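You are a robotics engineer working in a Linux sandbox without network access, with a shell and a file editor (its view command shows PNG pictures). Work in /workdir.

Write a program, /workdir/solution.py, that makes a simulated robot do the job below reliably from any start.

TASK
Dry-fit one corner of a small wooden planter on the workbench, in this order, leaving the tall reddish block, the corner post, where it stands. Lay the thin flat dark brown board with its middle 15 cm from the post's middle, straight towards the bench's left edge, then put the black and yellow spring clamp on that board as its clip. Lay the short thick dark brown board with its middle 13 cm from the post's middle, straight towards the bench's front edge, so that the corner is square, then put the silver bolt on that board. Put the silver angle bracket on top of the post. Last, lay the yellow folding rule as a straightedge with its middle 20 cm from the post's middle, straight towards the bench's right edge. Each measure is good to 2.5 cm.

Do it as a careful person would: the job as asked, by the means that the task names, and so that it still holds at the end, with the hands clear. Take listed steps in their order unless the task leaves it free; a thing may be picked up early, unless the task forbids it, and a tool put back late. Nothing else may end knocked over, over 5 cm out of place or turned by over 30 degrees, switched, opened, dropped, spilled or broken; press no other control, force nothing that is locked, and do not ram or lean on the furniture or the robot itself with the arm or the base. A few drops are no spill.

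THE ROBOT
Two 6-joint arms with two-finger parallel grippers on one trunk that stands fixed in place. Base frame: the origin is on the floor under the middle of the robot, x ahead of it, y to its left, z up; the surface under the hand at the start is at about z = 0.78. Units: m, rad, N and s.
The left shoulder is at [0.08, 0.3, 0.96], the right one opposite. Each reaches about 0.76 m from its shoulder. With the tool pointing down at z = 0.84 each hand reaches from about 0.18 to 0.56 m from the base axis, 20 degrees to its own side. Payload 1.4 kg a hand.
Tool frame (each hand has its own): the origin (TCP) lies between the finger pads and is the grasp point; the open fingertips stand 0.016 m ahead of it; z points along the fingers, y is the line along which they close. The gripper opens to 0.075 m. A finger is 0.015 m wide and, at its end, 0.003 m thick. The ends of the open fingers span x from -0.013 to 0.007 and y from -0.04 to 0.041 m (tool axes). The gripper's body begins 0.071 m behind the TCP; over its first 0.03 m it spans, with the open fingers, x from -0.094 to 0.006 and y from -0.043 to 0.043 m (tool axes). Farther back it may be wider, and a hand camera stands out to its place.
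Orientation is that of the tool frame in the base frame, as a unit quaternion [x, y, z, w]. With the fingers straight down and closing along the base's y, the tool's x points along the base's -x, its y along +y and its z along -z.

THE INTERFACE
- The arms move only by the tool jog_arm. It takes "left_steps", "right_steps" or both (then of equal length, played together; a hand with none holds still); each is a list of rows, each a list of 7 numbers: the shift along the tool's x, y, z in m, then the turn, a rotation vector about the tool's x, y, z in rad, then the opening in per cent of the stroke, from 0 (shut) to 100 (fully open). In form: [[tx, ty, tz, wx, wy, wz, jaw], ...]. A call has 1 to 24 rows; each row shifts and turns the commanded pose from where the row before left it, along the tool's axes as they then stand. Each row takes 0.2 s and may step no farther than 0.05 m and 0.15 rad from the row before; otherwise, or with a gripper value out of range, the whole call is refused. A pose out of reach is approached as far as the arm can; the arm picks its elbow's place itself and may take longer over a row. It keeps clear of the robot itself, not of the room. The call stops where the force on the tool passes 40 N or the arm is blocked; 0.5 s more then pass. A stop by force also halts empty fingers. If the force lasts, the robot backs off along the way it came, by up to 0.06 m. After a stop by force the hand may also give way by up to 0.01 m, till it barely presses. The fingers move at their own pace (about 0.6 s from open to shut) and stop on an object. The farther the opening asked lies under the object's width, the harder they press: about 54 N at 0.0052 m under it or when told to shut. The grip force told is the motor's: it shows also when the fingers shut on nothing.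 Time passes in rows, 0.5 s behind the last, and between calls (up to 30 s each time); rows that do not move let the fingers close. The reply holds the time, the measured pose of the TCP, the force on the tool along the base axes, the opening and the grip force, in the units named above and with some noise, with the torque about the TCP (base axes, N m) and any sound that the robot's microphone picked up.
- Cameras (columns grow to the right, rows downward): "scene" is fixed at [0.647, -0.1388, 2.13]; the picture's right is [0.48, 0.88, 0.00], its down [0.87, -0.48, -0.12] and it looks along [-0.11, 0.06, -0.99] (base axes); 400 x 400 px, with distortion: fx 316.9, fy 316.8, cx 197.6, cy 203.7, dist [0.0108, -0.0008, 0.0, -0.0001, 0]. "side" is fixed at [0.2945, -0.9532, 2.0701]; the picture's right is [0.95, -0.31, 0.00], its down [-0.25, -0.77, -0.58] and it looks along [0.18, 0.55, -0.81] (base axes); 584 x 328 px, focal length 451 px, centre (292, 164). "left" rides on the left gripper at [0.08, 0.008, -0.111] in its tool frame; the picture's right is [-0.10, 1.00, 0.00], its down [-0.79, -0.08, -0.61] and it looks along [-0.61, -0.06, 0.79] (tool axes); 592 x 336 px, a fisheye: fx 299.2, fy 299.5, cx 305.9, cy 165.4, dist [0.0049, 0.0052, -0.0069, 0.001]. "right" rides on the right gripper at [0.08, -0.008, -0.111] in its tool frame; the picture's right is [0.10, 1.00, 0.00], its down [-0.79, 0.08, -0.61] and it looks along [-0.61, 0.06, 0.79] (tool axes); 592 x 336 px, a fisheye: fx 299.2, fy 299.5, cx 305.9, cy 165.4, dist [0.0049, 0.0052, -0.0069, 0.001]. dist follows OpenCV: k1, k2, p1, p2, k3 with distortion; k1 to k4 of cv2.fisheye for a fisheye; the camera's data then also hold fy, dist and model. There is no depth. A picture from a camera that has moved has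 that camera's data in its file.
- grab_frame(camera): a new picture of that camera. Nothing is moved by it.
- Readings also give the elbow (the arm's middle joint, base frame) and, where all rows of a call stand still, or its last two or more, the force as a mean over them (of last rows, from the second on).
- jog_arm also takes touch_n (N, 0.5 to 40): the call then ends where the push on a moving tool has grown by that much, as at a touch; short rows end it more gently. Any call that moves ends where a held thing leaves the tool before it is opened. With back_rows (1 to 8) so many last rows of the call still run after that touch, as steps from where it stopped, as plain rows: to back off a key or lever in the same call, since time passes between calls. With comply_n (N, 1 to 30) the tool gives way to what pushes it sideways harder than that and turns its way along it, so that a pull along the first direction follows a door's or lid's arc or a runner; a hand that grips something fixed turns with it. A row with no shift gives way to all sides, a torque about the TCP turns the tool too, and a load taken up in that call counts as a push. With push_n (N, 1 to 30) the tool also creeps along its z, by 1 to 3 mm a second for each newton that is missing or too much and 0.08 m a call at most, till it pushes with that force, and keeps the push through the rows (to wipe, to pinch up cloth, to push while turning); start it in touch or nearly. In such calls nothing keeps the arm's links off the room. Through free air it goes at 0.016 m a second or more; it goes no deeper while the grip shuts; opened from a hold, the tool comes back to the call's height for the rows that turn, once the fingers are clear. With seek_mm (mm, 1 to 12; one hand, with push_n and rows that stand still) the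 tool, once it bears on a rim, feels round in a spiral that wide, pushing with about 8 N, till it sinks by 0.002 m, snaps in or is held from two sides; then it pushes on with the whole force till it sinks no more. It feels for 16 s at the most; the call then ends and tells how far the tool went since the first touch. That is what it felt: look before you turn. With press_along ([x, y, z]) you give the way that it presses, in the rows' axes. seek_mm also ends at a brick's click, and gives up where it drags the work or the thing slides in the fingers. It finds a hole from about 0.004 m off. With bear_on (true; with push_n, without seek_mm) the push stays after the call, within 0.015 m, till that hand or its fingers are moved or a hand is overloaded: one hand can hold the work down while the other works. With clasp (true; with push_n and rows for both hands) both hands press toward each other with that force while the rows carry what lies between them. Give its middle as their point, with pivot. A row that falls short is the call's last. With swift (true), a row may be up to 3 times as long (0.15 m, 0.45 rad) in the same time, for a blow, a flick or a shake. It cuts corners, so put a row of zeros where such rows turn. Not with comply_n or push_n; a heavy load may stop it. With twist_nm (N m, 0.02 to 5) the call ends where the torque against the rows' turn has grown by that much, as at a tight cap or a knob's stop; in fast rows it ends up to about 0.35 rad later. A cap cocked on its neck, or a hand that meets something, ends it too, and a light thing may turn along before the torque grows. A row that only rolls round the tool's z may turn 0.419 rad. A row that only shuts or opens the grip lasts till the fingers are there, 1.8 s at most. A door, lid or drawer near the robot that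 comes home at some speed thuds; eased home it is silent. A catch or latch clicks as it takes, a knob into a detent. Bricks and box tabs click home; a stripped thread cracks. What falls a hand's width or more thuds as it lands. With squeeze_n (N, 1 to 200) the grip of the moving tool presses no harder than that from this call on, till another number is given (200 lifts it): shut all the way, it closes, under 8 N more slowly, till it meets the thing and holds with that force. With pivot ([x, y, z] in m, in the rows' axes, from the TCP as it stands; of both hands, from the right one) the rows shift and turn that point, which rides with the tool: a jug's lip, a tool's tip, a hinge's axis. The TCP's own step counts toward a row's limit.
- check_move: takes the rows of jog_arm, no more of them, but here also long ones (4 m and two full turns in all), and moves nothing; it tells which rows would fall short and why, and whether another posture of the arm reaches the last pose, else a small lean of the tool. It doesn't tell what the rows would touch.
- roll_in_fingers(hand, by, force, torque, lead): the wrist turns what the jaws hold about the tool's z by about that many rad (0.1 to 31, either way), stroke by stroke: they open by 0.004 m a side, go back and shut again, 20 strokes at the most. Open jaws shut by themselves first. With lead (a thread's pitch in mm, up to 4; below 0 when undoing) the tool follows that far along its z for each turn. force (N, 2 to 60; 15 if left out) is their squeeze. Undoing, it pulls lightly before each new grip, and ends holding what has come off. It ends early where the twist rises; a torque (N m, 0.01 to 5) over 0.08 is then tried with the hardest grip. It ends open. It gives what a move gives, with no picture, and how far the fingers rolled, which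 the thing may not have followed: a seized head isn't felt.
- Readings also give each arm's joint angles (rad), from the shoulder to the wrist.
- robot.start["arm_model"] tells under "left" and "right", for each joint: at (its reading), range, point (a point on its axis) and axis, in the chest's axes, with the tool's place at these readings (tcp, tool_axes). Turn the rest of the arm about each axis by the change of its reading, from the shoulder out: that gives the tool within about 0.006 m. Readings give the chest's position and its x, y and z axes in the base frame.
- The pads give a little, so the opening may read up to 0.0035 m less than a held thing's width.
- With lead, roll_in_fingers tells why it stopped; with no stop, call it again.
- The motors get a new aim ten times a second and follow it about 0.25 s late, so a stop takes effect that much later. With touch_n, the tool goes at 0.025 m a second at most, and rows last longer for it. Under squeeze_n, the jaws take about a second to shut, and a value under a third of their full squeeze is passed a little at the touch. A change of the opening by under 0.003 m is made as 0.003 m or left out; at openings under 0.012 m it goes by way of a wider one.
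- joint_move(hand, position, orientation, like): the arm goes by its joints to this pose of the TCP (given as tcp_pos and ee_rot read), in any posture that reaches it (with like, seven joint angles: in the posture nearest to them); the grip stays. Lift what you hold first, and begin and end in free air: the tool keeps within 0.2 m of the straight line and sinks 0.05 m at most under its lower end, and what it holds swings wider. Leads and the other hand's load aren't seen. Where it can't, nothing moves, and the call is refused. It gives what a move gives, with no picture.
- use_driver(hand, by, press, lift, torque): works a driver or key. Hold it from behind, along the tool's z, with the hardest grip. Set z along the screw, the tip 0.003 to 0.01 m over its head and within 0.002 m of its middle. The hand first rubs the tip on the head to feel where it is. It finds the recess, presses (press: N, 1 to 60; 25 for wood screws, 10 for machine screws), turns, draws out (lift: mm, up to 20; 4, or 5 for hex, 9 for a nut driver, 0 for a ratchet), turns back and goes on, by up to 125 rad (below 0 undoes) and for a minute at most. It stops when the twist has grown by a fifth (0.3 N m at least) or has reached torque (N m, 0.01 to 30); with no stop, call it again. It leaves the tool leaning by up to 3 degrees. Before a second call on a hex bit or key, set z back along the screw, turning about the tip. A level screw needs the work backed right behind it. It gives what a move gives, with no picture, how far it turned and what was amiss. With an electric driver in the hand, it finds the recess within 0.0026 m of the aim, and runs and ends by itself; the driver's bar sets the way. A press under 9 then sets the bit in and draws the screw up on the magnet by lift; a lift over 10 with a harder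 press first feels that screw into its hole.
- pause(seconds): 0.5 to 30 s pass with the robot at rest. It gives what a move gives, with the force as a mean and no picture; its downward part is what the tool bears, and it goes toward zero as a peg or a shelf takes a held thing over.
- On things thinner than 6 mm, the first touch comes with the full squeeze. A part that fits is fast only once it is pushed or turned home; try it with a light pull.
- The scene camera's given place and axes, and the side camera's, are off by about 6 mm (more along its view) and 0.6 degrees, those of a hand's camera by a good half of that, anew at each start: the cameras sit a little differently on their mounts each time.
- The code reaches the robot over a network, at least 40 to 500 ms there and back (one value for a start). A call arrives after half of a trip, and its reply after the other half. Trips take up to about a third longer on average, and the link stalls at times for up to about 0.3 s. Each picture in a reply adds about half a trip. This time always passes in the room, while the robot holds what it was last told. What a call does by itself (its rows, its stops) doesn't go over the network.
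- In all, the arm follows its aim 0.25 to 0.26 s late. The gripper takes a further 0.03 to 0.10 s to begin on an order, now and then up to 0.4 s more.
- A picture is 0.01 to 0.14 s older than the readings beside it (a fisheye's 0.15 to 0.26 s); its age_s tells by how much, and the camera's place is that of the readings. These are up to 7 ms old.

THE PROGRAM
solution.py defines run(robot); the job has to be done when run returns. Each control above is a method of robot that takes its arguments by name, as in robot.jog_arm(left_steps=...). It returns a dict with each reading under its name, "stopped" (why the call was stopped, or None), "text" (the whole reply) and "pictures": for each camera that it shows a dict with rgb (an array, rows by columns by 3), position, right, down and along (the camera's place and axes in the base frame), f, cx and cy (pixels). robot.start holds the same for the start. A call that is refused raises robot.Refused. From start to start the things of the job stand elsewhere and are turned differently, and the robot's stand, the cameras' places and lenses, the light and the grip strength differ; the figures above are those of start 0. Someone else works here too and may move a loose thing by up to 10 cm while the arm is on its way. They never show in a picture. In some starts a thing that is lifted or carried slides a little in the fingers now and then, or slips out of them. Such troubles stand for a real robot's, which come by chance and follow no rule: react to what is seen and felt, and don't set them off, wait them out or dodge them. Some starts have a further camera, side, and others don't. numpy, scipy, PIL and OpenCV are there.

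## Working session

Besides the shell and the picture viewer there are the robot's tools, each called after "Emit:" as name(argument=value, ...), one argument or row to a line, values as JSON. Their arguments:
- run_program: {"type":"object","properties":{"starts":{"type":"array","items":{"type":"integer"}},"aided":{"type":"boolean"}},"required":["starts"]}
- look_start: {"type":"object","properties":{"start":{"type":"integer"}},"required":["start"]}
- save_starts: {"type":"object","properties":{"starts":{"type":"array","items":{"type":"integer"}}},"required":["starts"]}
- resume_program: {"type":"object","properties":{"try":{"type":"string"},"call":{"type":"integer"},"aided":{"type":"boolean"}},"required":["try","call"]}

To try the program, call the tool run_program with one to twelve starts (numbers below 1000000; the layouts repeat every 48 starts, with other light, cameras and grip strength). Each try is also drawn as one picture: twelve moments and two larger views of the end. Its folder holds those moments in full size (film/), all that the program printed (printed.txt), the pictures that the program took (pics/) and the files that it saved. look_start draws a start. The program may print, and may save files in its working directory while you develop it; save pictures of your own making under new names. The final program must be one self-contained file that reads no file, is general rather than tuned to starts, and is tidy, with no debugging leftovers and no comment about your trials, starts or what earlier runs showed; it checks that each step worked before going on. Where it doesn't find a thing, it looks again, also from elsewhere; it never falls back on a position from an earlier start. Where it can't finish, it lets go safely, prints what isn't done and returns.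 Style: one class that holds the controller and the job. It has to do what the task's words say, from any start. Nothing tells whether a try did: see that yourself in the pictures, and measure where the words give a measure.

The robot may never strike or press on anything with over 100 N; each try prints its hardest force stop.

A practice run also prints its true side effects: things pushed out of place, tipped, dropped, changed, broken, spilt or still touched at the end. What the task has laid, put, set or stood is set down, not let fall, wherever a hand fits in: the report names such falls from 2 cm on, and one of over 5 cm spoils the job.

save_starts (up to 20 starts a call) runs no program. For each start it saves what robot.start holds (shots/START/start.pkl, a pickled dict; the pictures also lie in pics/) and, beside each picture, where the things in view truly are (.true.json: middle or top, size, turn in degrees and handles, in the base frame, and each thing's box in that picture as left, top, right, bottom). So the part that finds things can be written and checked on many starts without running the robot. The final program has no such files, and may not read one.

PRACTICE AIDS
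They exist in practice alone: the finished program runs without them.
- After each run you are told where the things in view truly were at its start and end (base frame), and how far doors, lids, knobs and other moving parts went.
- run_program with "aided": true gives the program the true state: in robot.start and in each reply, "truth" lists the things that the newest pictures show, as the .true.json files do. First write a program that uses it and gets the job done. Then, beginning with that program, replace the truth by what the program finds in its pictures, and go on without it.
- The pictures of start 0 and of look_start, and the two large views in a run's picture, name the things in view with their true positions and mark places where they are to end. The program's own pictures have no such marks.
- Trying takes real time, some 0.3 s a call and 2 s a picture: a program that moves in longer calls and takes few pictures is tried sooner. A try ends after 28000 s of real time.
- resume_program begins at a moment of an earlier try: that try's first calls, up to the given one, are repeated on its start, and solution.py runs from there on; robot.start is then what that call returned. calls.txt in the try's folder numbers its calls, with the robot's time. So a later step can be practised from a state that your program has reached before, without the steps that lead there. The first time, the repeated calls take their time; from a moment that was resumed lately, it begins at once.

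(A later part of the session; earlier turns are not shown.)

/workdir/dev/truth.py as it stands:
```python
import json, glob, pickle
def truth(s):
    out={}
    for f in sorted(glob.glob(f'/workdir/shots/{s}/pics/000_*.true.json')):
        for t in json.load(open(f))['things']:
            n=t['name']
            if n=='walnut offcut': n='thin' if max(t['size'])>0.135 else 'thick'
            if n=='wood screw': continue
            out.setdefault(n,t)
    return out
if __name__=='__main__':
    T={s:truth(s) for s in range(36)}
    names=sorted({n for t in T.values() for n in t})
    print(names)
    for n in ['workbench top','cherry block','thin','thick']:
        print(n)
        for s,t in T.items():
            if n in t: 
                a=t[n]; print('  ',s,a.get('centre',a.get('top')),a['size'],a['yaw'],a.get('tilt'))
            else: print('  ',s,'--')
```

```bash
cd /workdir && cat src/8_job*; cat dev/dbg.py dev/build.sh
```

```text
    # ------------------------------------------------------------------ looking around

    @staticmethod
    def adopt(thing, found, least, sure):
        """Believe a fit that scores well enough, and else count the thing as lost."""
        if found and found.score > least:
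            thing.pose, thing.shape, thing.checked = found.pose, found.shape, found.score > sure
        else:
            thing.pose, thing.checked = None, False

    def track(self, thing, view):
        """Find a thing in an overhead view. A checked pose stands unless the view has changed and shows a better one."""
        if thing.checked:
            change = view.tones - self.scene.tones
            change = sample(change, self.project(view, carry(thing.pose, thing.shape.skin))) - np.median(change, (0, 1))
            (score,), (sight,) = self.outline_match(view, self.visible_part(view, thing, thing.pose),
                                                    thing.shape, thing.pose[None], 0.002)
            if np.abs(change).mean() < 0.03 or sight < 0.2:
                return
        found = self.search(thing, [view])
        if not thing.checked or max(found.score - 0.15 if found else 0, 0.12) > score:
            self.adopt(thing, found, 0.2, np.inf if thing.name in SEATS else 0.5)

    def survey(self):
        """Fold the arms aside and read the things, the clutter and the map from above."""
        for arm in self.arms.values():
            self.park(arm)
        first, second = (self.robot.grab_frame(camera="scene")["pictures"]["scene"] for _ in range(2))
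        view = self.make_view(first, self.overhead)
        view.rgb = (view.rgb + second["rgb"]) / 2
        for arm in self.arms.values():
            self.hide_arm(view, arm)
        if self.bench is None:
            self.find_bench(view)
        self.add_colours(view)
        for thing in self.things.values():
            holder = next((arm for arm in self.arms.values() if arm.held is thing), None)
            if holder:
                thing.pose = self.tool_pose(holder) @ holder.grip.load
            else:
                self.track(thing, view)
        self.find_clutter(view)
        grey, shown = self.bench_texture(view, np.s_[:, :])
        self.scene, self.map = view, Record(grey=grey, shown=shown)

    def sweep(self, scatter=0.0):
        """Look over the bench with both hands, for the calibration and for the things hard to see from above."""
        views = [self.scene]
        for arm, lookout in product(self.arms.values(), LOOKOUTS):
            x, y, z, yaw, tilt = lookout + scatter * self.random.normal(0, [0.02, 0.04, 0.0, 0.4, 0.1])
            posture, reach = self.solve(arm, frame([x, y * arm.sign, z], tool_axes(yaw * arm.sign, tilt)))
            if reach > 0.003 and self.room_around(arm, posture[None], self.bodies())[0] > 0.03:
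                self.visit(arm, posture)
                views.append(self.look(arm))
        views = [view for view in views if view is self.scene or view.registered]
        for thing in self.things.values():
            if thing.pose is None or thing.name in SEATS:
                self.adopt(thing, self.search(thing, views), 0.2, 0.33)
            elif thing.name == "post":
                self.adopt(thing, self.fit(thing, thing.shape, thing.pose, views, 0.009), 0.2, 0.4)

    def anchor_map(self):
        """Correct the overhead camera's pose by what the arms have found, so that the map lies in the base frame."""
        error = self.calibration[:4].copy()
        self.overhead = self.as_mapped(self.overhead, -error)
        self.bench = tuple(corner - error[:2] for corner in self.bench)
        for body in self.bodies():
            body.pose = self.as_mapped(body.pose, -error)
        self.doubt -= self.doubt[:, :4] @ np.linalg.solve(self.doubt[:4, :4], self.doubt[:4])
        self.calibration[:4] = self.doubt[:4] = self.doubt[:, :4] = 0

    def inspect(self, thing):
        """Make sure of a thing's pose with a hand's camera, from several sides if need be."""
        target, views = thing.pose[:3, 3] + [0, 0, thing.shape.size[2] / 2], []
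        blinds = [body for body in self.bodies(thing.name) if body.name != STEPS[thing.name]]
        for arm in sorted(self.arms.values(), key=lambda arm: np.linalg.norm(self.tool_pose(arm)[:3, 3] - target)):
            for posture, eye in zip(*self.viewpoints(arm, target, blinds)):
                if len(views) < 3 and all(np.linalg.norm(eye - view.pose[:3, 3]) > 0.08 for view in views):
                    self.visit(arm, posture)
                    views.append(self.look(arm))
                    found = self.best_fit(thing, [thing.pose], views)
                    if found and found.score > 0.45 - 0.05 * len(views):
                        return self.adopt(thing, found, 0.0, 0.0)
        thing.upset = True
        self.adopt(thing, self.search(thing, views) if views else None, 0.38, 0.38)
        if thing.pose is None:
            self.survey()
            self.sweep(1.0)
        raise Setback(f"the {thing.name} wasn't where it seemed to be")

    # ------------------------------------------------------------------ handling

    def approach(self, arm, goal, way_in):
        """Take a hand to a pose in free air before a goal, and look from there."""
        self.visit(arm, self.solve(arm, shifted(goal, way_in))[0])
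        return self.look(arm)

    def enter(self, arm, goal, way_in):
        """Go gently from free air to a goal. Returns how far short of it the tool is held up."""
        arm.way_out = shifted(goal, way_in)
        self.settle(arm, arm.way_out)
        return self.settle(arm, goal, 0.006)

    def withdraw(self, arm):
        goal, arm.way_out = arm.way_out, None
        if goal is not None and self.glide(arm, goal, 0.01) > 0.007:
            self.glide(arm, goal, 0.01)

    def holds(self, arm):
        return abs(self.grip_width(arm) + 0.001 - arm.grip.width) < 0.002 + 0.18 * arm.grip.width

    def pick(self, plan):
        arm, thing, grasps = plan.arm, plan.thing, plan.thing.shape.grasps
        arm.grip = Record(choice=plan.grasp, width=grasps.widths[plan.grasp], opening=grasps.openings[plan.grasp])
        arm.opening = arm.grip.opening
        view = self.approach(arm, thing.pose @ grasps.poses[plan.grasp], plan.entry)
        found, thing.checked = self.fit(thing, thing.shape, thing.pose, [view], 0.009), False
        if found.sight > 0.25:
            if found.score < 0.2:
                raise Setback(f"the {thing.name} isn't before the fingers")
            thing.pose = found.pose
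        goal, upset, thing.upset = thing.pose @ grasps.poses[plan.grasp], thing.upset, True
        if self.enter(arm, goal, plan.entry) > 0.008:
            raise Setback(f"the fingers don't get round the {thing.name}")
        miss = (inverse(goal) @ self.tool_pose(arm))[:3, 3] * [1, 0, 1]
        self.set_fingers(arm, 0.0)
        if not self.holds(arm):
            raise Setback(f"the fingers missed the {thing.name}")
        arm.held, arm.grip.load, thing.upset = thing, inverse(grasps.holds[plan.grasp] @ frame(miss)), upset
        self.withdraw(arm)

    def put(self, plan, leeway=0.014):
        arm, thing = plan.arm, plan.arm.held
        goal = shifted(plan.goal @ inverse(arm.grip.load), [0, 0, -0.002])
        self.approach(arm, goal, plan.exit)
        if not self.holds(arm):
            raise Setback(f"the {thing.name} has slipped out of the fingers")
        if self.enter(arm, goal, plan.exit + [0, 0, 0.002]) > leeway:
            raise Setback(f"something is in the way of the {thing.name}")
        pose, arm.held = self.tool_pose(arm) @ arm.grip.load, None
        thing.pose = flat_pose(*pose[:2, 3], self.floor_under(thing, pose[:3, 3]), yaw_of(pose))
        self.set_fingers(arm, arm.grip.opening)
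        self.withdraw(arm)
        if thing.name in SEATS:
            self.inspect(thing)

    def push(self, thing):
        """Push a plank that lies square before its target out to it with both fingertips. False if it can't be."""
        lane = self.lane(thing, self.bodies(thing.name))
        (back, aside), askew = self.misplacement(thing)
        index = round(-back / 0.01)
        if not 0 < index < len(lane.poses) or np.isinf(lane.pushing[index]) or abs(aside) > 0.011 or askew > 0.2:
            return False
        arm, rise = lane.arm, np.array([0, 0, 0.05])
        start, end = shifted(lane.tools[[index + 2, 0]], [0, aside, 0])
        arm.opening, thing.checked = STROKE, False
        self.approach(arm, start, rise)
        if self.enter(arm, start, rise) > 0.008:
            raise Setback(f"the fingers don't get behind the {thing.name}")
        for share in np.linspace(1, 0, index // 3 + 2)[1:]:
            goal = shifted(end, share * (start - end)[:3, 3])
            arm.way_out = shifted(goal, rise - [0.03, 0, 0])
            if (self.glide if share else self.settle)(arm, goal, 0.008) > 0.012:
                raise Setback(f"the {thing.name} doesn't slide")
        self.glide(arm, shifted(end, [-0.012, 0, 0.004]))
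        self.withdraw(arm)
        thing.pose = self.target(thing.name)
        return True

    def recover(self):
        """After a setback, note what has slipped, open empty fingers and take the hands into free air."""
        self.reply = self.robot.pause(seconds=1.0)
        for arm in self.arms.values():
            if arm.held and not self.holds(arm):
                arm.held.pose, arm.held.upset, arm.held = None, True, None
                if arm.way_out is None:
                    arm.way_out = shifted(self.tool_pose(arm), [-0.01, 0, 0.03])
            if not arm.held and not arm.opening:
                self.set_fingers(arm, arm.grip.opening)
            self.withdraw(arm)

    def set_down(self, arm):
        """Put what a hand still holds where it belongs, or else on a free spot."""
        thing, grasps = arm.held, arm.held.shape.grasps
        bodies, costs = self.surroundings(thing), np.where(np.arange(len(grasps.costs)) == arm.grip.choice, 0, np.inf)
        choices = [self.goals(thing, bodies)] if thing.name == self.next_step() and thing.moves < 4 else []
        for goals in choices + [self.free_spots(thing)]:
            plan = self.best_setting(arm, grasps, costs, goals, bodies)
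            if plan:
                return self.put(plan, np.inf)
        raise Setback(f"there is no place for the {thing.name}")

    # ------------------------------------------------------------------ the job

    def misplacement(self, thing):
        """A plank's offset from its target, and by how much it is turned from it."""
        target = self.target(thing.name)
        return (thing.pose - target)[:2, 3], abs((yaw_of(thing.pose) - yaw_of(target) + np.pi / 2) % np.pi - np.pi / 2)

    def in_place(self, thing):
        """Whether a thing's step holds. What was passed or has been tried often isn't corrected for a trifle."""
        base = self.things[STEPS[thing.name] if thing.name in SEATS else "post"]
        if thing.pose is None or base.pose is None or any(arm.held is thing for arm in self.arms.values()):
            return False
        if thing.name in SEATS:
            seat = carry(inverse(base.pose) @ thing.pose, [(*SEATS[thing.name], 0)])[0]
            return thing.checked and seat[2] > 0.01 and (np.abs(seat[:2]) < base.shape.size[:2] / 2 - 0.008).all()
        offset, askew = self.misplacement(thing)
        slack = 1.6 if thing.name in self.done or thing.moves > 3 else 1.0
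        return np.linalg.norm(offset) < 0.012 * slack and askew < 0.14 * slack and thing.shape is thing.shapes[0]

    def next_step(self):
        return next((name for name in STEPS if name not in self.done), None)

    def work_on(self, thing):
        """Make the next move for a thing's step."""
        thing.moves += 1
        for arm in self.arms.values():
            if arm.held:
                return self.set_down(arm)
        if thing.pose is None or self.things["post"].pose is None:
            return self.sweep(1.0)
        if thing.name in SEATS and not thing.checked:
            self.inspect(thing)
            if self.in_place(thing):
                return None
        if thing.name not in SEATS and self.push(thing):
            return None
        plan = self.plan_step(thing)
        if plan is None:
            thing.checked = False
            raise Setback(f"no way was found to move the {thing.name}")
        if plan.thing.name in SEATS and not plan.thing.checked:
            return self.inspect(plan.thing)
        self.pick(plan)
        return self.put(plan)

    def prepare(self):
        """Fold the arms, map the bench and calibrate the arms against the map."""
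        for side, arm in self.arms.items():
            self.find_seat(arm, self.robot.start["pictures"][side])
        self.follow({side: [self.posture(arm), self.solve(arm, shifted(self.tool_pose(arm), [-0.03, 0, 0.07]))[0],
                            self.rest_posture(arm)] for side, arm in self.arms.items()})
        self.survey()
        try:
            self.sweep()
        finally:
            self.anchor_map()

    def run(self):
        self.prepare()
        troubled = False
        for _ in range(40):
            try:
                if troubled:
                    self.recover()
                troubled = False
                self.survey()
                self.done = {name for name in STEPS if self.in_place(self.things[name])}
                name = self.next_step()
                if name is None or self.things[name].moves > 10:
                    break
                self.work_on(self.things[name])
            except Setback as setback:
                print(f"Setback: {setback}")
                troubled = True
        left = [name for name in STEPS if name not in self.done]
        print("Not done: " + ", ".join(left) + "." if left else "All steps are done and measured.")


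def run(robot):
    PlanterCorner(robot).run()


_out, _print = open('log.txt', 'w'), print


def print(*a):
    _print(*a, file=_out)
    if str(a[0]).startswith(('Setback', 'Not done', 'All steps', 'RESULT')): _print(*[str(x)[:200] for x in a])


class _Log:
    def __init__(s, robot):
        s.r, s.start, s.Refused, s.calls, s.truth, s.t = robot, robot.start, robot.Refused, [], {}, 0
        s.note(robot.start)
    def note(s, out):
        names = {'cherry block': 'post', 'spring clamp': 'clamp', 'angle bracket': 'bracket', 'folding rule': 'rule', 'bolt': 'bolt'}
        s.t = out.get('t', s.t)
        for t in out.get('truth', []) or []:
            n = names.get(t['name'])
            if t['name'] == 'walnut offcut': n = 'thin board' if max(t['size']) > .135 else 'thick board'
            if n: s.truth[n] = t
    def __getattr__(s, name):
        def call(**k):
            out = getattr(s.r, name)(**k)
            s.calls.append((name, k, out)); s.note(out)
            if out.get('stopped'): print('   [%d] STOP %s' % (len(s.calls), out['stopped']))
            return out
        return call
    def save(s):
        import pickle
        pickle.dump((s.start, s.calls), open('log.pkl', 'wb'))


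class _Debug(PlanterCorner):
    def say(s, *a): print('[%d %.0fs]' % (len(s.robot.calls), s.robot.t), *a)
    def true(s, n):
        t = s.robot.truth.get(n)
        if t is None: return None
        p = flat_pose(*t['centre'][:2], t['centre'][2] - t['size'][2] / 2, np.radians(t['yaw']))
        return p @ frame([-0.002, -0.022, 0]) if n == 'clamp' else p
    def err(s, th, pose=None):
        pose = th.pose if pose is None else pose
        tp, post = s.true(th.name), s.true('post')
        if pose is None: return 'LOST'
        if tp is None or post is None or s.things['post'].pose is None: return '(%.3f %.3f %.0f)' % (*pose[:2, 3], np.degrees(yaw_of(pose)))
        d = (pose - tp)[:3, 3] - (0 if th.name == 'post' else (s.things['post'].pose - post)[:3, 3]); per = th.shape.period
        return '(%.0f %.0f %.0fd%s%s)' % (d[0] * 1e3, d[1] * 1e3, np.degrees((yaw_of(pose) - yaw_of(tp) + per / 2) % per - per / 2), ' z%.0f' % (d[2] * 1e3) if abs(d[2]) > .012 else '', ' S%d' % [x is th.shape for x in th.shapes].index(True) if th.shape is not th.shapes[0] else '')
    def state(s): return ' '.join('%s%s%s' % (n[:5], '*' if th.checked else '', s.err(th)) for n, th in s.things.items())
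    def survey(s):
        super().survey(); s.say('survey', s.state())
    def sweep(s, *a):
        super().sweep(*a); s.say('sweep ', s.state(), 'S', (s.calibration[:4] * 1e3).round(0))
    def adopt(s, th, found, least, sure):
        s.say('   adopt', th.name, found and '%.2f/%.2f %s' % (found.score, found.sight, s.err(th, found.pose) if th.shape else ''))
        return super().adopt(th, found, least, sure)
    def track(s, th, view):
        if th.checked:
            ch = view.tones - s.scene.tones; ch = np.abs(sample(ch, s.project(view, carry(th.pose, th.shape.skin))) - np.median(ch, (0, 1))).mean()
            if ch > .022: s.say('   track', th.name, 'change %.3f' % ch, 'score %.2f/%.2f' % tuple(x[0] for x in s.outline_match(view, s.visible_part(view, th, th.pose), th.shape, th.pose[None], 0.002)))
        super().track(th, view)
    def search(s, th, views):
        f = super().search(th, views)
        if th.checked and f: s.say('   rival', th.name, '%.2f' % f.score, s.err(th, f.pose))
        return f
    def look(s, arm):
        before = s.tool_pose(arm); v = super().look(arm)
        s.say('   look', arm.side, 'reg' if v.registered else 'UNREGISTERED', ((s.tool_pose(arm) - before)[:3, 3] * 1e3).round(1), 'h%.0f' % ((v.pose[2, 3] - .78) * 1e3)); return v
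    def fit(s, th, shape, guess, views, span, any_turn=False):
        f = super().fit(th, shape, guess, views, span, any_turn)
        if len(views) == 1 and views[0].fisheye and span < .02: s.say('   fit', th.name, '%.2f/%.2f' % (f.score, f.sight), 'was', s.err(th, guess), 'now', s.err(th, f.pose))
        return f
    def pick(s, p):
        g = p.thing.shape.grasps; T = p.thing.pose @ g.poses[p.grasp]
        s.say('PICK', p.thing.name, p.arm.side, 'w%.0f open%.0f tilt%.0f' % (g.widths[p.grasp] * 1e3, g.openings[p.grasp] * 1e3, np.degrees(np.arcsin(-g.holds[p.grasp][2, 0]))), 'slant%.0f' % np.degrees(np.linalg.norm(change_between(g.poses[p.grasp], g.holds[p.grasp])[3:])), 'cost%.1f' % p.cost, 'at', T[:3, 3].round(3), 'entry', p.entry.round(3))
        super().pick(p)
    def put(s, p, *a):
        s.say('PUT', p.arm.held.name, p.goal[:3, 3].round(3), 'yaw%.0f' % np.degrees(yaw_of(p.goal)), 'exit', p.exit.round(3)); super().put(p, *a)
    def push(s, th):
        r = super().push(th)
        if r: s.say('PUSHED', th.name)
        return r
    def glide(s, arm, goal, *a, **k):
        r = super().glide(arm, goal, *a, **k)
        s.say('      %s' % ('feel ' if a and a[0] < .009 else 'glide'), ((s.tool_pose(arm) - goal)[:3, 3] * 1e3).round(1), 'F', np.round(s.reply[arm.side + '_contact_force'], 0), 'w%.1f' % (s.grip_width(arm) * 1e3)); return r
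    def set_fingers(s, arm, opening, **k):
        r = super().set_fingers(arm, opening, **k)
        s.say('      fingers %.0f -> %.1f' % (opening * 1e3, s.grip_width(arm) * 1e3), 'N', s.reply[arm.side + '_grip_force'], 'F', np.round(s.reply[arm.side + '_contact_force'], 0)); return r


def run(robot):
    robot = _Log(robot)
    try:
        _Debug(robot).run()
        robot.grab_frame(camera='scene')
        T = robot.truth
        if T:
            c = lambda n: np.array(T[n]['centre']); p0 = [t for t in robot.start['truth'] if t['name'] == 'cherry block'][0]['centre']
            line = 'RESULT post %.0f |' % (np.linalg.norm(c('post') - p0) * 1e3)
            for n, st in STEPS.items():
                if isinstance(st, str): line += ' %s %.0f,%.0f,z%.0f' % (n[:5], *((c(n) - c(st)) * 1e3))
                else: line += ' %s %.0f,%.0f,%.0fd,h%.0f' % (n[:5], *((c(n) - c('post'))[:2] - st) * 1e3, (T[n]['yaw'] + 45) % 90 - 45, (c(n)[2] - .78) * 2e3)
            print(line)
    finally:
        robot.save()
        _out.close()
#!/bin/bash
cd /workdir; cat src/[0-9]_*.py > solution.py
[ "$1" = dbg ] && cat dev/dbg.py >> solution.py
python -m py_compile solution.py && wc -l solution.py
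```

```bash
cd /workdir && grep -v -E '  (glide|feel)' runs/010_start16/log.txt | cut -c1-220
```

```text
[3 7s]    adopt thin board 0.71/1.00 
[3 7s]    adopt post 0.58/1.00 
[3 7s]    adopt thick board 0.67/1.00 
[3 7s]    adopt rule 0.67/1.00 
[3 7s]    adopt clamp 0.40/1.00 
[3 7s]    adopt bracket 0.44/1.00 
[3 7s]    adopt bolt 0.30/1.00 
[3 7s] survey thin *(3 1 -0d) post*(-4 14 1d) thick*(2 1 -0d) rule*(1 3 -0d) clamp(4 2 -2d) brack(-0 2 -0d) bolt(-2 1 1d)
[6 20s]    look left reg [3.5 5.5 4.3] h311
[9 26s]    look left reg [ 2.9  3.5 -2.7] h304
[12 34s]    look left reg [-2.1 -7.4 -1.2] h303
[15 39s]    look left reg [-0.8  1.6  1. ] h278
[19 49s]    look right reg [13.5  9.3 -2.5] h292
[22 53s]    look right reg [ 2.  -1.  -1.7] h270
[22 53s]    adopt post 0.43/1.00 (-3 13 -1d)
[22 53s]    adopt clamp 0.41/1.00 (-1 1 -1d)
[22 53s]    adopt bracket 0.49/1.00 (-3 2 -0d)
[22 53s]    adopt bolt 0.35/1.00 (-2 4 -4d)
[22 53s] sweep  thin *(1 2 -0d) post*(-3 13 -1d) thick*(0 3 -0d) rule*(-0 4 -0d) clamp*(-1 1 -1d) brack*(-3 2 -0d) bolt*(-2 4 -4d) S [-16.   5.  -9.  -1.]
[25 87s] survey thin *(1 -1 0d) post*(13 9 -0d) thick*(1 -0 0d) rule*(3 1 0d) clamp*(-4 -0 -1d) brack*(-1 1 0d) bolt*(1 3 -3d)
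[25 87s] PICK clamp left w57 open75 tilt18 slant0 cost2.7 at [0.452 0.33  0.799] entry [0.    0.    0.043]
[28 93s]    look left reg [-0.8  1.  -0.1] h151
[28 93s]    fit clamp 0.57/0.96 was (-4 -0 -1d) now (-2 -0 1d)
[32 100s]       fingers 0 -> 57.4 N 50.7 F [-4. -0.  1.]
[33 102s] PUT clamp [0.43 0.4  0.78] yaw180 exit [0.    0.    0.043]
[36 104s]    look left reg [ 0.6 -0.8  0.3] h142
[41 111s]       fingers 75 -> 74.9 N 0.0 F [-1. -1.  1.]
[45 116s]    look left reg [ 2.6 -0.5  0.9] h200
[45 116s]    adopt clamp 0.52/0.87 (-2 0 0d)
[48 121s]    track clamp change 0.869 score 0.41/1.00
[48 121s]    rival clamp 0.43 (-3 2 -1d)
[48 121s] survey thin *(1 -1 0d) post*(13 9 -0d) thick*(1 -0 0d) rule*(3 1 0d) clamp*(-2 0 0d) brack*(-1 1 0d) bolt*(1 3 -3d)
[48 121s] PICK thin board left w60 open75 tilt12 slant0 cost6.9 at [0.421 0.111 0.799] entry [0.    0.    0.035]
[51 130s]    look left reg [ 0.1  4.  -1.4] h153
[51 130s]    fit thin board 0.41/0.74 was (1 -1 0d) now (-0 -2 0d)
[56 137s]       fingers 0 -> 59.5 N 51.2 F [ 2. -1.  0.]
[57 138s] PUT thin board [0.533 0.203 0.78 ] yaw90 exit [0.    0.    0.035]
[60 142s]    look left reg [ 0.1 -1.5 -1.2] h148
[64 148s]       fingers 75 -> 74.4 N 0.1 F [ 0.  0. -0.]
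[68 154s]    adopt thin board 0.72/1.00 (0 1 -0d)
[68 154s] survey thin *(0 1 -0d) post*(13 9 -0d) thick*(1 -0 0d) rule*(3 1 0d) clamp*(-2 0 0d) brack*(-1 1 0d) bolt*(1 3 -3d)
[71 160s]    look left UNREGISTERED [-0.7  0.2 -0.6] h109
[83 178s] PUSHED thin board
[86 183s]    adopt thin board 0.74/0.89 (0 2 1d)
[86 183s]    track post change 0.038 score 0.50/1.00
[86 183s]    rival post 0.52 (12 11 1d)
[86 183s] survey thin *(0 2 1d) post*(13 9 -0d) thick*(1 -0 0d) rule*(3 1 0d) clamp*(-2 0 0d) brack*(-1 1 0d) bolt*(1 3 -3d)
[86 183s] PICK clamp left w57 open75 tilt36 slant0 cost2.9 at [0.404 0.398 0.799] entry [0.    0.    0.043]
[89 189s]    look left UNREGISTERED [ 0.6 -0.6  0.2] h114
[89 189s]    fit clamp 0.48/0.81 was (-2 0 0d) now (1 1 0d)
[94 196s]       fingers 0 -> 57.6 N 50.8 F [-2. -1.  0.]
[95 198s] PUT clamp [0.672 0.215 0.8  ] yaw-180 exit [0.    0.    0.043]
Setback: no free way for the left arm
[99 208s] survey thin *(0 2 1d) post*(13 9 -0d) thick*(1 -0 0d) rule*(3 1 0d) clamp(-12 -5 1d) brack*(-1 1 0d) bolt*(1 3 -3d)
[99 208s] PUT clamp [0.672 0.215 0.8  ] yaw-180 exit [0.    0.    0.043]
[103 217s]    look left reg [-1.2 -1.5 -0.9] h129
[108 223s]       fingers 75 -> 74.6 N 0.2 F [2. 0. 1.]
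[112 228s]    look left UNREGISTERED [0. 0. 0.] h232
[112 228s]    adopt clamp 0.47/0.91 (1 3 1d)
[115 236s]    track thin board change 0.245 score 0.57/0.63
[115 236s]    rival thin board 0.58 (2 3 2d)
[115 236s]    track clamp change 0.328 score 0.36/1.00
[115 236s]    rival clamp 0.39 (-3 4 -1d)
[115 236s] survey thin *(0 2 1d) post*(13 9 -0d) thick*(1 -0 0d) rule*(3 1 0d) clamp*(1 3 1d) brack*(-1 1 0d) bolt*(1 3 -3d)
[115 236s] PICK thick board left w50 open75 tilt30 slant0 cost1.6 at [ 0.382 -0.055  0.801] entry [0.    0.    0.051]
[118 246s]    look left reg [-2.2  2.9 -4. ] h133
[118 246s]    fit thick board 0.83/0.76 was (1 -0 0d) now (0 -2 1d)
[122 253s]       fingers 0 -> 49.7 N 51.0 F [ 1.  0. -0.]
[123 255s] PUT thick board [0.543 0.053 0.78 ] yaw180 exit [0.    0.    0.051]
[126 259s]    look left UNREGISTERED [0. 0. 0.] h131
[130 265s]       fingers 75 -> 74.6 N 0.0 F [-0. -0.  2.]
[134 272s]    track thin board change 0.028 score 0.56/0.63
[134 272s]    track post change 0.032 score 0.51/1.00
[134 272s]    rival post 0.53 (12 11 1d)
[134 272s]    adopt thick board 0.69/1.00 (0 1 1d)
[134 272s]    track bracket change 0.035 score 0.45/1.00
[134 272s]    rival bracket 0.46 (-1 2 1d)
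[134 272s] survey thin *(0 2 1d) post*(13 9 -0d) thick*(0 1 1d) rule*(3 1 0d) clamp*(1 3 1d) brack*(-1 1 0d) bolt*(1 3 -3d)
[134 272s] PICK bolt right w10 open44 tilt36 slant0 cost3.5 at [ 0.606 -0.31   0.798] entry [0.    0.    0.035]
[137 281s]    look right reg [-1.5  0.6  0.8] h101
[137 281s]    fit bolt 0.45/1.00 was (1 3 -3d) now (1 3 0d)
[143 287s]       fingers 0 -> 8.4 N 50.9 F [ 1. -2. -0.]
[144 289s] PUT bolt [0.538 0.053 0.82 ] yaw-170 exit [0.    0.    0.035]
[147 294s]    look right reg [ 2.5 -3.6 -2.7] h134
[152 300s]       fingers 44 -> 44.4 N 0.2 F [-5. -4. -1.]
[156 304s]    look right reg [ 0.7  0.3 -0.4] h151
[156 304s]    adopt bolt 0.54/0.92 (1 0 1d)
[159 310s]    track thin board change 0.026 score 0.55/0.63
[159 310s]    track thick board change 0.097 score 0.67/0.96
[159 310s]    rival thick board 0.67 (1 2 1d)
[159 310s]    track clamp change 0.023 score 0.36/1.00
[159 310s]    track bolt change 0.628 score 0.62/1.00
[159 310s]    rival bolt 0.67 (-1 1 4d)
[159 310s] survey thin *(0 2 1d) post*(13 9 -0d) thick*(0 1 1d) rule*(3 1 0d) clamp*(1 3 1d) brack*(-1 1 0d) bolt*(1 0 1d)
[159 310s] PICK bracket left w40 open74 tilt54 slant0 cost6.9 at [ 0.616 -0.083  0.815] entry [-0.023  0.005  0.026]
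[163 324s]    look left UNREGISTERED [0. 0. 0.] h70
[163 324s]    fit bracket 0.69/0.88 was (-1 1 0d) now (13 -1 1d)
Setback: the fingers don't get round the bracket
[175 344s]    track thin board change 0.029 score 0.56/0.63
[175 344s]    track thick board change 0.023 score 0.68/0.96
[175 344s]    adopt bracket 0.46/1.00 (-1 2 0d)
[175 344s] survey thin *(0 2 1d) post*(13 9 -0d) thick*(0 1 1d) rule*(3 1 0d) clamp*(1 3 1d) brack(-1 2 0d) bolt*(1 0 1d)
[178 354s]    look right reg [-1.5 -0.2 -0.9] h172
[178 354s]    adopt bracket 0.88/0.83 (-0 2 -1d)
[178 354s] PICK bracket left w40 open74 tilt54 slant0 cost6.8 at [ 0.617 -0.082  0.815] entry [-0.023  0.006  0.026]
[183 372s]    look left UNREGISTERED [0. 0. 0.] h70
[183 372s]    fit bracket 0.74/0.89 was (-0 2 -1d) now (14 -4 1d)
Setback: the fingers don't get round the bracket
[194 393s]    track thin board change 0.028 score 0.56/0.63
[194 393s]    adopt bracket 0.46/1.00 (-1 2 0d)
[194 393s] survey thin *(0 2 1d) post*(13 9 -0d) thick*(0 1 1d) rule*(3 1 0d) clamp*(1 3 1d) brack(-1 2 0d) bolt*(1 0 1d)
[197 403s]    look right reg [-1.5  0.9 -0.3] h173
[197 403s]    adopt bracket 0.89/0.87 (-1 2 -1d)
[197 403s] PICK bracket left w40 open74 tilt54 slant0 cost6.8 at [ 0.616 -0.082  0.815] entry [-0.023  0.006  0.026]
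[202 420s]    look left UNREGISTERED [-0.7 -1.1  0. ] h70
[202 420s]    fit bracket 0.66/0.89 was (-1 2 -1d) now (14 -4 1d)
[208 428s]       fingers 0 -> 37.7 N 51.2 F [ 0. -0.  1.]
[210 431s] PUT bracket [0.655 0.067 0.91 ] yaw160 exit [-0.022  0.008  0.026]
[213 436s]    look left reg [-2.8 -0.7 -2.4] h188
[218 444s]       fingers 74 -> 73.7 N 0.1 F [-6.  3. -1.]
[222 448s]    look left reg [-2.6  0.4 -1. ] h230
[222 448s]    adopt bracket 1.03/1.00 (-0 1 2d)
[225 455s]    track thin board change 0.029 score 0.56/0.63
[225 455s]    track post change 0.078 score 0.52/0.93
[225 455s]    rival post 0.54 (13 12 -1d)
[225 455s]    track bracket change 0.193 score 0.38/1.00
[225 455s]    rival bracket 0.38 (-0 1 0d)
[225 455s] survey thin *(0 2 1d) post*(13 9 -0d) thick*(0 1 1d) rule*(3 1 0d) clamp*(1 3 1d) brack*(-0 1 2d) bolt*(1 0 1d)
[225 455s] PICK rule right w17 open51 tilt-6 slant0 cost6.8 at [ 0.423 -0.289  0.801] entry [0.    0.    0.035]
[228 468s]    look right reg [3.6 2.9 2.1] h180
[228 468s]    fit rule 0.81/0.68 was (3 1 0d) now (2 9 0d)
[233 474s]       fingers 0 -> 16.6 N 51.4 F [ 0. -1.  1.]
[234 475s] PUT rule [ 0.543 -0.147  0.78 ] yaw-90 exit [0.    0.    0.035]
[238 483s]    look right reg [1.3 0.7 2. ] h174
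[244 490s]       fingers 51 -> 50.4 N 0.1 F [ 0. -0.  2.]
[248 495s]    track thin board change 0.028 score 0.56/0.63
[248 495s]    track thick board change 0.024 score 0.68/0.96
[248 495s]    adopt rule 0.67/1.00 (4 2 -0d)
[248 495s] survey thin *(0 2 1d) post*(13 9 -0d) thick*(0 1 1d) rule*(4 2 -0d) clamp*(1 3 1d) brack*(-0 1 2d) bolt*(1 0 1d)
[251 502s]    look right reg [ 1.3 -0.8  0.1] h102
[261 516s] PUSHED rule
[264 521s]    track thin board change 0.028 score 0.56/0.63
[264 521s]    track post change 0.023 score 0.52/0.93
[264 521s]    track thick board change 0.022 score 0.69/0.96
[264 521s]    adopt rule 0.64/1.00 (3 5 -1d)
[264 521s] survey thin *(0 2 1d) post*(13 9 -0d) thick*(0 1 1d) rule*(3 5 -1d) clamp*(1 3 1d) brack*(-0 1 2d) bolt*(1 0 1d)
Setback: no way was found to move the rule
[267 524s]    track thin board change 0.028 score 0.56/0.63
[267 524s]    adopt rule 0.65/1.00 (3 5 -1d)
[267 524s]    track clamp change 0.023 score 0.35/1.00
[267 524s] survey thin *(0 2 1d) post*(13 9 -0d) thick*(0 1 1d) rule*(3 5 -1d) clamp*(1 3 1d) brack*(-0 1 2d) bolt*(1 0 1d)
Setback: no way was found to move the rule
[270 528s]    track thin board change 0.025 score 0.57/0.63
[270 528s]    adopt rule 0.64/1.00 (3 5 -1d)
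[270 528s] survey thin *(0 2 1d) post*(13 9 -0d) thick*(0 1 1d) rule*(3 5 -1d) clamp*(1 3 1d) brack*(-0 1 2d) bolt*(1 0 1d)
All steps are done and measured.
RESULT post 0 | thin  -1,0,-1d,h20 clamp 1,-14,z22 thick -2,-1,-1d,h40 bolt 0,4,z29 brack -28,15,z95 rule -4,9,0d,h34
```

```bash
cd /workdir && ls runs/010_start16 runs/010_start16/film | head -40; cat dev/sc.py; cat dev/rp.py; cat dev/p1.py
```

```text
runs/010_start16:
calls.txt
film
film.png
log.pkl
log.txt
pics
printed.txt
solution.py

runs/010_start16/film:
00_0s.png
01_44s.png
02_109s.png
03_154s.png
04_208s.png
05_264s.png
06_344s.png
07_393s.png
08_455s.png
09_495s.png
10_525s.png
11_530s.png
# usage: sc.py run call... : crops of the logged pictures (1-based call numbers)
from rp import *
st,calls=pickle.load(open(f'/workdir/runs/{sys.argv[1]}/log.pkl','rb')); ims=[]
for c in sys.argv[2:]:
    r=calls[int(c)-1][2]; (cam,p),=r['pictures'].items(); im=p['rgb']
    if cam=='scene':
        v=PlanterCorner.make_view(p,PlanterCorner.given_pose(p)); o=np.int32(PlanterCorner.project(v,np.array([.55,.05,.78])))
        im=cv2.resize(im[max(o[1]-75,0):o[1]+75,max(o[0]-125,0):o[0]+125],None,fx=3,fy=3,interpolation=cv2.INTER_CUBIC)
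    ims.append(label(im,c))
tile(ims,2)
import glob, pickle, numpy as np, cv2, sys
sys.path.insert(0,'/workdir/dev')
src=''.join(open(f).read() for f in sorted(glob.glob('/workdir/src/[0-9]_*.py')))
exec(compile(src,'prog','exec'))
LOGS={int(p.split('start')[1].split('/')[0]):p for p in sorted(glob.glob('/workdir/runs/00[67]_start*/log.pkl'))}
NAMES={'cherry block':'post','spring clamp':'clamp','angle bracket':'bracket','folding rule':'rule','bolt':'bolt'}
def true_things(lst):
    o={}
    for t in lst:
        n=NAMES.get(t['name'],t['name'])
        if n=='walnut offcut': n='thin board' if t['size'][0]>.13 else 'thick board'
        o[n]=t
    return o
def true_pose(n,t):
    p=flat_pose(*t['centre'][:2],max(.78,t['centre'][2]-t['size'][2]/2) if t['centre'][2]-t['size'][2]/2>.79 else .78,np.radians(t['yaw']))
    if n=='clamp': p=p@frame([-0.002,-0.022,0])
    return p
class Fake:
    Refused=RuntimeError
    def __init__(s,start): s.start=start; s.q=[]
    def pause(s,**k): return s.q.pop(0)
    grab_frame=pause
def load(s): return pickle.load(open(LOGS[s],'rb'))
def tile(ims,cols,path='/workdir/view/m.png'):
    H=max(i.shape[0] for i in ims); W=max(i.shape[1] for i in ims); rows=(len(ims)+cols-1)//cols
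    out=np.zeros((rows*H,cols*W,3),np.uint8)
    for k,i in enumerate(ims): out[k//cols*H:k//cols*H+i.shape[0],k%cols*W:k%cols*W+i.shape[1]]=np.clip(i,0,255)
    cv2.imwrite(path,out[:,:,::-1])
def label(im,t):
    im=np.ascontiguousarray(np.clip(im,0,255).astype(np.uint8)); cv2.putText(im,str(t),(3,14),0,0.5,(0,255,255),1); return im
def draw(job,view,im,sc=1,off=(0,0),things=None):
    for th in things or job.bodies():
        if th.pose is None: continue
        if hasattr(th.shape,'parts'):
            e=th.shape.edges; eye=carry(inverse(th.pose),[view.pose[:3,3]])[0]
            rim=(((eye-e.points)*e.first).sum(1)>0)!=(((eye-e.points)*e.second).sum(1)>0)
            for p in (job.project(view,carry(th.pose,e.points[rim]))+.5-off)*sc: 
                if np.abs(p).max()<5000: cv2.circle(im,(int(p[0]),int(p[1])),1,(0,255,0),-1)
        else:
            P=(job.project(view,carry(th.pose,block(*th.shape.boxes[0].T)))+.5-off)*sc
            cv2.polylines(im,[cv2.convexHull(np.int32(P))],True,(255,0,255),1)
def err(n,pose,t):
    tp=true_pose(n,t); d=pose[:3,3]-tp[:3,3]; per=np.pi if n not in('clamp','bracket','bolt') else 2*np.pi
    return d[0]*1e3,d[1]*1e3,np.degrees((yaw_of(pose)-yaw_of(tp)+per/2)%per-per/2)
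def scene0(s):
    st,calls=load(s); job=PlanterCorner(Fake(st)); T=true_things(st['truth'])
    pics=[c[2]['pictures']['scene'] for c in calls if c[0]=='grab_frame' and c[1]['camera']=='scene']
    v=job.make_view(pics[0],job.overhead); v.rgb=(v.rgb+pics[1]['rgb'])/2
    job.find_bench(v); job.add_colours(v); job.read_scene(v)
    return st,calls,job,T,v
def hand_views(st,calls,job,verbose=False):
    for side,arm in job.arms.items(): job.find_seat(arm,st['pictures'][side])
    out=[]; last=None
    for i,c in enumerate(calls):
        if c[0]=='grab_frame' and c[1]['camera']!='scene':
            arm=job.arms[c[1]['camera']]; play=PLAY[arm.side]
            job.calibration[play], job.doubt[play], job.doubt[:, play] = 0, 0, 0
            job.doubt[play, play] = np.diag(SPREAD[play] ** 2)
            job.robot.q=[calls[i-1][2],c[2]]
            v=job.look(arm); v.side=arm.side; v.truth=true_things(c[2].get('truth',[])); v.play=job.calibration[play].copy(); v.q=job.read_joints(arm); out.append(v)
    return out
_job=None
def cached(s):
    global _job
    if _job is None: _job=PlanterCorner(Fake(load(0)[0]))
    job=_job; bench,V,poses,T=pickle.load(open(f'/tmp/cal{s}.pkl','rb')); job.bench=bench
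    V=[Record(**w) for w in V]
    for w in V: job.add_colours(w)
    for n,p in poses.items(): job.things[n].pose=p; job.things[n].shape=job.things[n].shapes[0]
    # map -> truth similarity from planks
    ns=('post','thin board','thick board','rule')
    A=np.array([complex(*poses[n][:2,3]) for n in ns]); B=np.array([complex(*T[n]['centre'][:2]) for n in ns])
    k=np.vdot(B-B.mean(),A-A.mean())/np.vdot(B-B.mean(),B-B.mean())
    def tp(n,t):
        p=true_pose(n,t); z=(complex(*p[:2,3])-B.mean())*k+A.mean()
        return flat_pose(z.real,z.imag,p[2,3],yaw_of(p)+np.angle(k))
    return job,V,T,tp
def lerr(pose,tp,per=2*np.pi):
    d=(inverse(tp)@pose)
    return '%4.0f %4.0f %4.0f'%(d[0,3]*1e3,d[1,3]*1e3,np.degrees((yaw_of(d)+per/2)%per-per/2))
def crop(job,v,centre,things,r=45,sc=2,planes=None):
    p=job.project(v,centre); o=np.int32(p)-r
    src=v.rgb if planes is None else planes
    im=cv2.warpAffine(src,np.float32([[sc,0,(.5-o[0])*sc-.5],[0,sc,(.5-o[1])*sc-.5]]),(2*r*sc,2*r*sc),flags=cv2.INTER_CUBIC)
    im=label(im,'')
    if things: draw(job,v,im,sc,o,things)
    return im
from rp import *
from truth import truth
import time
t0=time.time(); job=PlanterCorner(Fake(pickle.load(open('/workdir/shots/0/start.pkl','rb'))))
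if sys.argv[1:2]==['0']: print(time.time()-t0,job.arms['left'].limits.round(2).tolist())
K={'post':'cherry block','thin board':'thin','thick board':'thick','rule':'folding rule','clamp':'spring clamp','bracket':'angle bracket','bolt':'bolt'}
def setup(s):
    T=truth(s); job.done=set(); c=np.array(T.get('workbench top',{'top':[.65,.1]})['top'][:2]); job.bench=c-BENCH_SIZE/2,c+BENCH_SIZE/2
    for n,k in K.items():
        if k not in T: return False
        th=job.things[n]; th.shape=th.shapes[0]; th.pose=true_pose(n,T[k])
    job.clutter=[job.crate(flat_pose(*T['peg holder']['centre'][:2],.78,.08),(-.045,-.095,0),(.045,.095,.1))] if 'peg holder' in T else []
    return True
def desc(p):
    g=p.thing.shape.grasps; z=g.holds[p.grasp]; tilt=np.degrees(np.arcsin(-z[2,0])); lean=np.degrees(np.arcsin(abs(g.poses[p.grasp][2,1])))
    sk=np.degrees((yaw_of(g.poses[p.grasp]@frame([0,0,0],turn([0,0,1],np.pi/2)))-yaw_of(z@frame([0,0,0],turn([0,0,1],np.pi/2)))+np.pi)%(2*np.pi)-np.pi)
    return '%s%s w%.0f%s t%.0f%s%s c%.0f'%(p.thing.name[:5],p.arm.side[0].upper(),g.widths[p.grasp]*1e3,' s%.0f'%sk if abs(sk)>9 else '',tilt,' l%.0f'%lean if lean>1 else '',' N' if g.openings[p.grasp]-g.widths[p.grasp]<.0145 else '',p.cost)
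if __name__=='__main__':
  for s in map(int,sys.argv[1:]):
    if not setup(s): print(s,'incomplete'); continue
    line='%2d post %.2f %.2f:'%(s,*job.things['post'].pose[:2,3]); t0=time.time()
    for n in STEPS:
        th=job.things[n]
        for k in range(5):
            p=job.plan_step(th)
            if p is None: line+=' | FAIL '+n; break
            p.thing.pose=p.goal; line+=' | '+desc(p)+(' TIP' if p.goal[2,2]<.999 else '')
            if p.thing is th and (p.goal[2,3]>.79 or (not isinstance(STEPS[n],str) and len(p.goals.poses)==26)):
                if p.goal[2,3]<.79:
                    d=job.target(n)[0,3]-p.goal[0,3]
                    if d>.02: line+=' push%.0f'%(d*100); th.pose=job.target(n)
                break
            line+=' ASIDE'
        job.done.add(n)
    print(line,'%.0fs'%(time.time()-t0),flush=True)
```

```bash
cd /workdir && awk '/^\[159 /,/^\[222 /' runs/010_start16/log.txt | cut -c1-200 | grep -v track; echo; grep -n -B22 -A10 "doesn't slide" runs/010_start8/log.txt | cut -c1-200
```

```text
[159 310s]    rival thick board 0.67 (1 2 1d)
[159 310s]    rival bolt 0.67 (-1 1 4d)
[159 310s] survey thin *(0 2 1d) post*(13 9 -0d) thick*(0 1 1d) rule*(3 1 0d) clamp*(1 3 1d) brack*(-1 1 0d) bolt*(1 0 1d)
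[159 310s] PICK bracket left w40 open74 tilt54 slant0 cost6.9 at [ 0.616 -0.083  0.815] entry [-0.023  0.005  0.026]
[163 324s]    look left UNREGISTERED [0. 0. 0.] h70
[163 324s]    fit bracket 0.69/0.88 was (-1 1 0d) now (13 -1 1d)
[164 326s]       glide [ 3.2 -0.3  3.6] F [-10.   8.  -0.] w74.6
[165 327s]       glide [ 0.2 -2.5  2.2] F [10. -9. -1.] w74.6
[166 328s]       glide [-1.7  0.2 -4.7] F [ 9. -7. -1.] w74.6
[167 330s]       feel  [ 2.7 -0.6  5. ] F [-3.  2.  2.] w74.6
[168 330s]       feel  [ -4.9   0.8 -15. ] F [ 3. -3. -1.] w74.6
Setback: the fingers don't get round the bracket
[170 333s]       glide [-0.9 -1.  -7.3] F [ 8. -6. -2.] w74.6
[171 334s]       glide [-1.5  2.4 -3.4] F [ 8. -6. -2.] w74.6
[175 344s]    adopt bracket 0.46/1.00 (-1 2 0d)
[175 344s] survey thin *(0 2 1d) post*(13 9 -0d) thick*(0 1 1d) rule*(3 1 0d) clamp*(1 3 1d) brack(-1 2 0d) bolt*(1 0 1d)
[178 354s]    look right reg [-1.5 -0.2 -0.9] h172
[178 354s]    adopt bracket 0.88/0.83 (-0 2 -1d)
[178 354s] PICK bracket left w40 open74 tilt54 slant0 cost6.8 at [ 0.617 -0.082  0.815] entry [-0.023  0.006  0.026]
[183 372s]    look left UNREGISTERED [0. 0. 0.] h70
[183 372s]    fit bracket 0.74/0.89 was (-0 2 -1d) now (14 -4 1d)
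[184 374s]       glide [ 0.3 -2.6  2.3] F [-12.  11.   1.] w74.6
[185 375s]       glide [-0.2  0.4 -0.3] F [-4.  2.  1.] w74.6
[186 377s]       feel  [ 4.1 -0.7  9.8] F [-4.  3.  3.] w74.6
[187 378s]       feel  [ -4.6  -0.  -16.3] F [-3.  3.  0.] w74.4
Setback: the fingers don't get round the bracket
[189 381s]       glide [-2.7  0.7 -7.2] F [11. -9. -2.] w74.6
[190 382s]       glide [ 1.6 -1.1  3.3] F [ 4. -2. -2.] w74.6
[194 393s]    adopt bracket 0.46/1.00 (-1 2 0d)
[194 393s] survey thin *(0 2 1d) post*(13 9 -0d) thick*(0 1 1d) rule*(3 1 0d) clamp*(1 3 1d) brack(-1 2 0d) bolt*(1 0 1d)
[197 403s]    look right reg [-1.5  0.9 -0.3] h173
[197 403s]    adopt bracket 0.89/0.87 (-1 2 -1d)
[197 403s] PICK bracket left w40 open74 tilt54 slant0 cost6.8 at [ 0.616 -0.082  0.815] entry [-0.023  0.006  0.026]
[202 420s]    look left UNREGISTERED [-0.7 -1.1  0. ] h70
[202 420s]    fit bracket 0.66/0.89 was (-1 2 -1d) now (14 -4 1d)
[203 422s]       glide [ 0.2 -2.   0.7] F [-12.  11.   1.] w74.6
[204 423s]       glide [ 0.1  0.  -2.2] F [10. -9. -1.] w74.6
[205 424s]       feel  [ 1.  -1.9  5.7] F [-3.  1.  1.] w74.6
[206 426s]       feel  [ 0.5  1.  -2.4] F [ 3. -3. -1.] w74.6
[207 426s]       feel  [ 0.1 -1.1  0.8] F [-4.  3.  2.] w74.6
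[208 428s]       fingers 0 -> 37.7 N 51.2 F [ 0. -0.  1.]
[209 429s]       glide [ -6.4   3.6 -20.9] F [ 2. -1. -4.] w37.7
[210 431s]       glide [ 1.7 -1.7  8.5] F [-4.  3. -2.] w37.7
[210 431s] PUT bracket [0.655 0.067 0.91 ] yaw160 exit [-0.022  0.008  0.026]
[213 436s]    look left reg [-2.8 -0.7 -2.4] h188
[214 438s]       glide [ 1.6 -0.2 -2.8] F [ 5. -2. -2.] w37.7
[215 439s]       glide [-0.3  0.8  0.9] F [10. -4.  2.] w37.7
[216 441s]       feel  [-1.8 -0.5 -1.7] F [-9.  4. -2.] w37.7
[217 442s]       feel  [ 1.1 -0.5 -1.4] F [-16.   6.  -3.] w37.7
[218 444s]       fingers 74 -> 73.7 N 0.1 F [-6.  3. -1.]
[219 445s]       glide [ 2.9 -0.2 -1.7] F [ 9. -4.  2.] w73.7
[222 448s]    look left reg [-2.6  0.4 -1. ] h230

212-[221 438s]       feel  [-2.6  0.1  1.2] F [ 7. -0.  6.] w16.5
213-[222 439s]       feel  [-2.  -0.3  1.2] F [-3. -0.  4.] w16.5
214-[223 440s]       fingers 51 -> 51.3 N 0.1 F [-4. -2.  2.]
215-[224 442s]       glide [-0.6 -0.7 -1.5] F [-4. -2. -3.] w51.5
216-[227 447s]    track thin board change 0.031 score 0.54/0.51
217-[227 447s]    rival thin board 0.47 (-1 26 5d)
218-[227 447s]    track thick board change 0.024 score 0.72/0.99
219-[227 447s]    adopt rule 0.71/1.00 (3 0 0d)
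220-[227 447s] survey thin *(1 -1 3d) post*(13 17 1d) thick*(3 -1 2d) rule*(3 0 0d) clamp*(-1 0 -0d) brack*(-2 4 2d) bolt*(0 0 -1d)
221-[230 454s]    look right reg [2.6 2.7 0.9] h102
222-[231 456s]       glide [-1.4 -0.2 -2.4] F [-2. -1.  0.] w75.0
223-[232 457s]       glide [-0.8 -0.7 -1.3] F [-2. -1. -1.] w75.0
224-[233 459s]       feel  [-3.6 -0.9 -4.2] F [-1.  0.  1.] w75.0
225-[234 460s]       feel  [ 1.1 -0.5 -1.9] F [-3. -1. -2.] w75.0
226-[235 461s]       feel  [0.5 1.2 1.7] F [ 5.  1. -2.] w75.0
227-[236 462s]       feel  [-1.7 -0.3 -2.4] F [-4. -1.  2.] w75.0
228-[237 464s]       feel  [-0.8  0.5 -1.3] F [-5. -0.  2.] w75.0
229-[238 465s]       feel  [-1.9 -0.2 -3.3] F [-6. -0.  1.] w75.0
230-[239 467s]       feel  [-0.9 -0.6 -2.3] F [-10.  -2.   2.] w75.0
231-[240 468s]       feel  [-1.4 -0.6 -2.3] F [-8. -2.  1.] w75.0
232-[241 470s]       feel  [-2.3  0.4 -1.9] F [ 2.  2. -0.] w75.0
233-[242 472s]       feel  [ -5.6  -1.1 -13.3] F [9. 3. 0.] w75.0
234:Setback: the rule doesn't slide
235-[244 475s]       glide [ -5.3   0.4 -13.1] F [-9. -3. -1.] w75.0
236-[245 476s]       glide [ 1.9 -1.6  1.9] F [ 6.  0. -1.] w75.0
237-[248 482s]    track thin board change 0.028 score 0.55/0.51
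238-[248 482s]    track post change 0.025 score 0.48/0.88
239-[248 482s]    track thick board change 0.029 score 0.72/0.99
240-[248 482s]    adopt rule 0.67/1.00 (4 2 0d)
241-[248 482s]    track clamp change 0.022 score 0.30/1.00
242-[248 482s] survey thin *(1 -1 3d) post*(13 17 1d) thick*(3 -1 2d) rule*(4 2 0d) clamp*(-1 0 -0d) brack*(-2 4 2d) bolt*(0 0 -1d)
243-All steps are done and measured.
244-RESULT post 0 | thin  1,-5,-2d,h20 clamp 6,18,z22 thick 0,1,-1d,h40 bolt 10,3,z29 brack -11,-14,z95 rule 2,-3,-1d,h34
```

```bash
cd /workdir && cat runs/010_start16/calls.txt | sed -n '160,168p' | cut -c1-200; python dev/sc.py 010_start16 163 178 202 222
```

```text
160 321.2 s jog_arm
161 322.8 s jog_arm
162 323.9 s pause
163 323.9 s grab_frame
164 326.1 s jog_arm
165 327.1 s jog_arm
166 327.8 s jog_arm
167 329.6 s jog_arm
168 330.4 s jog_arm
```

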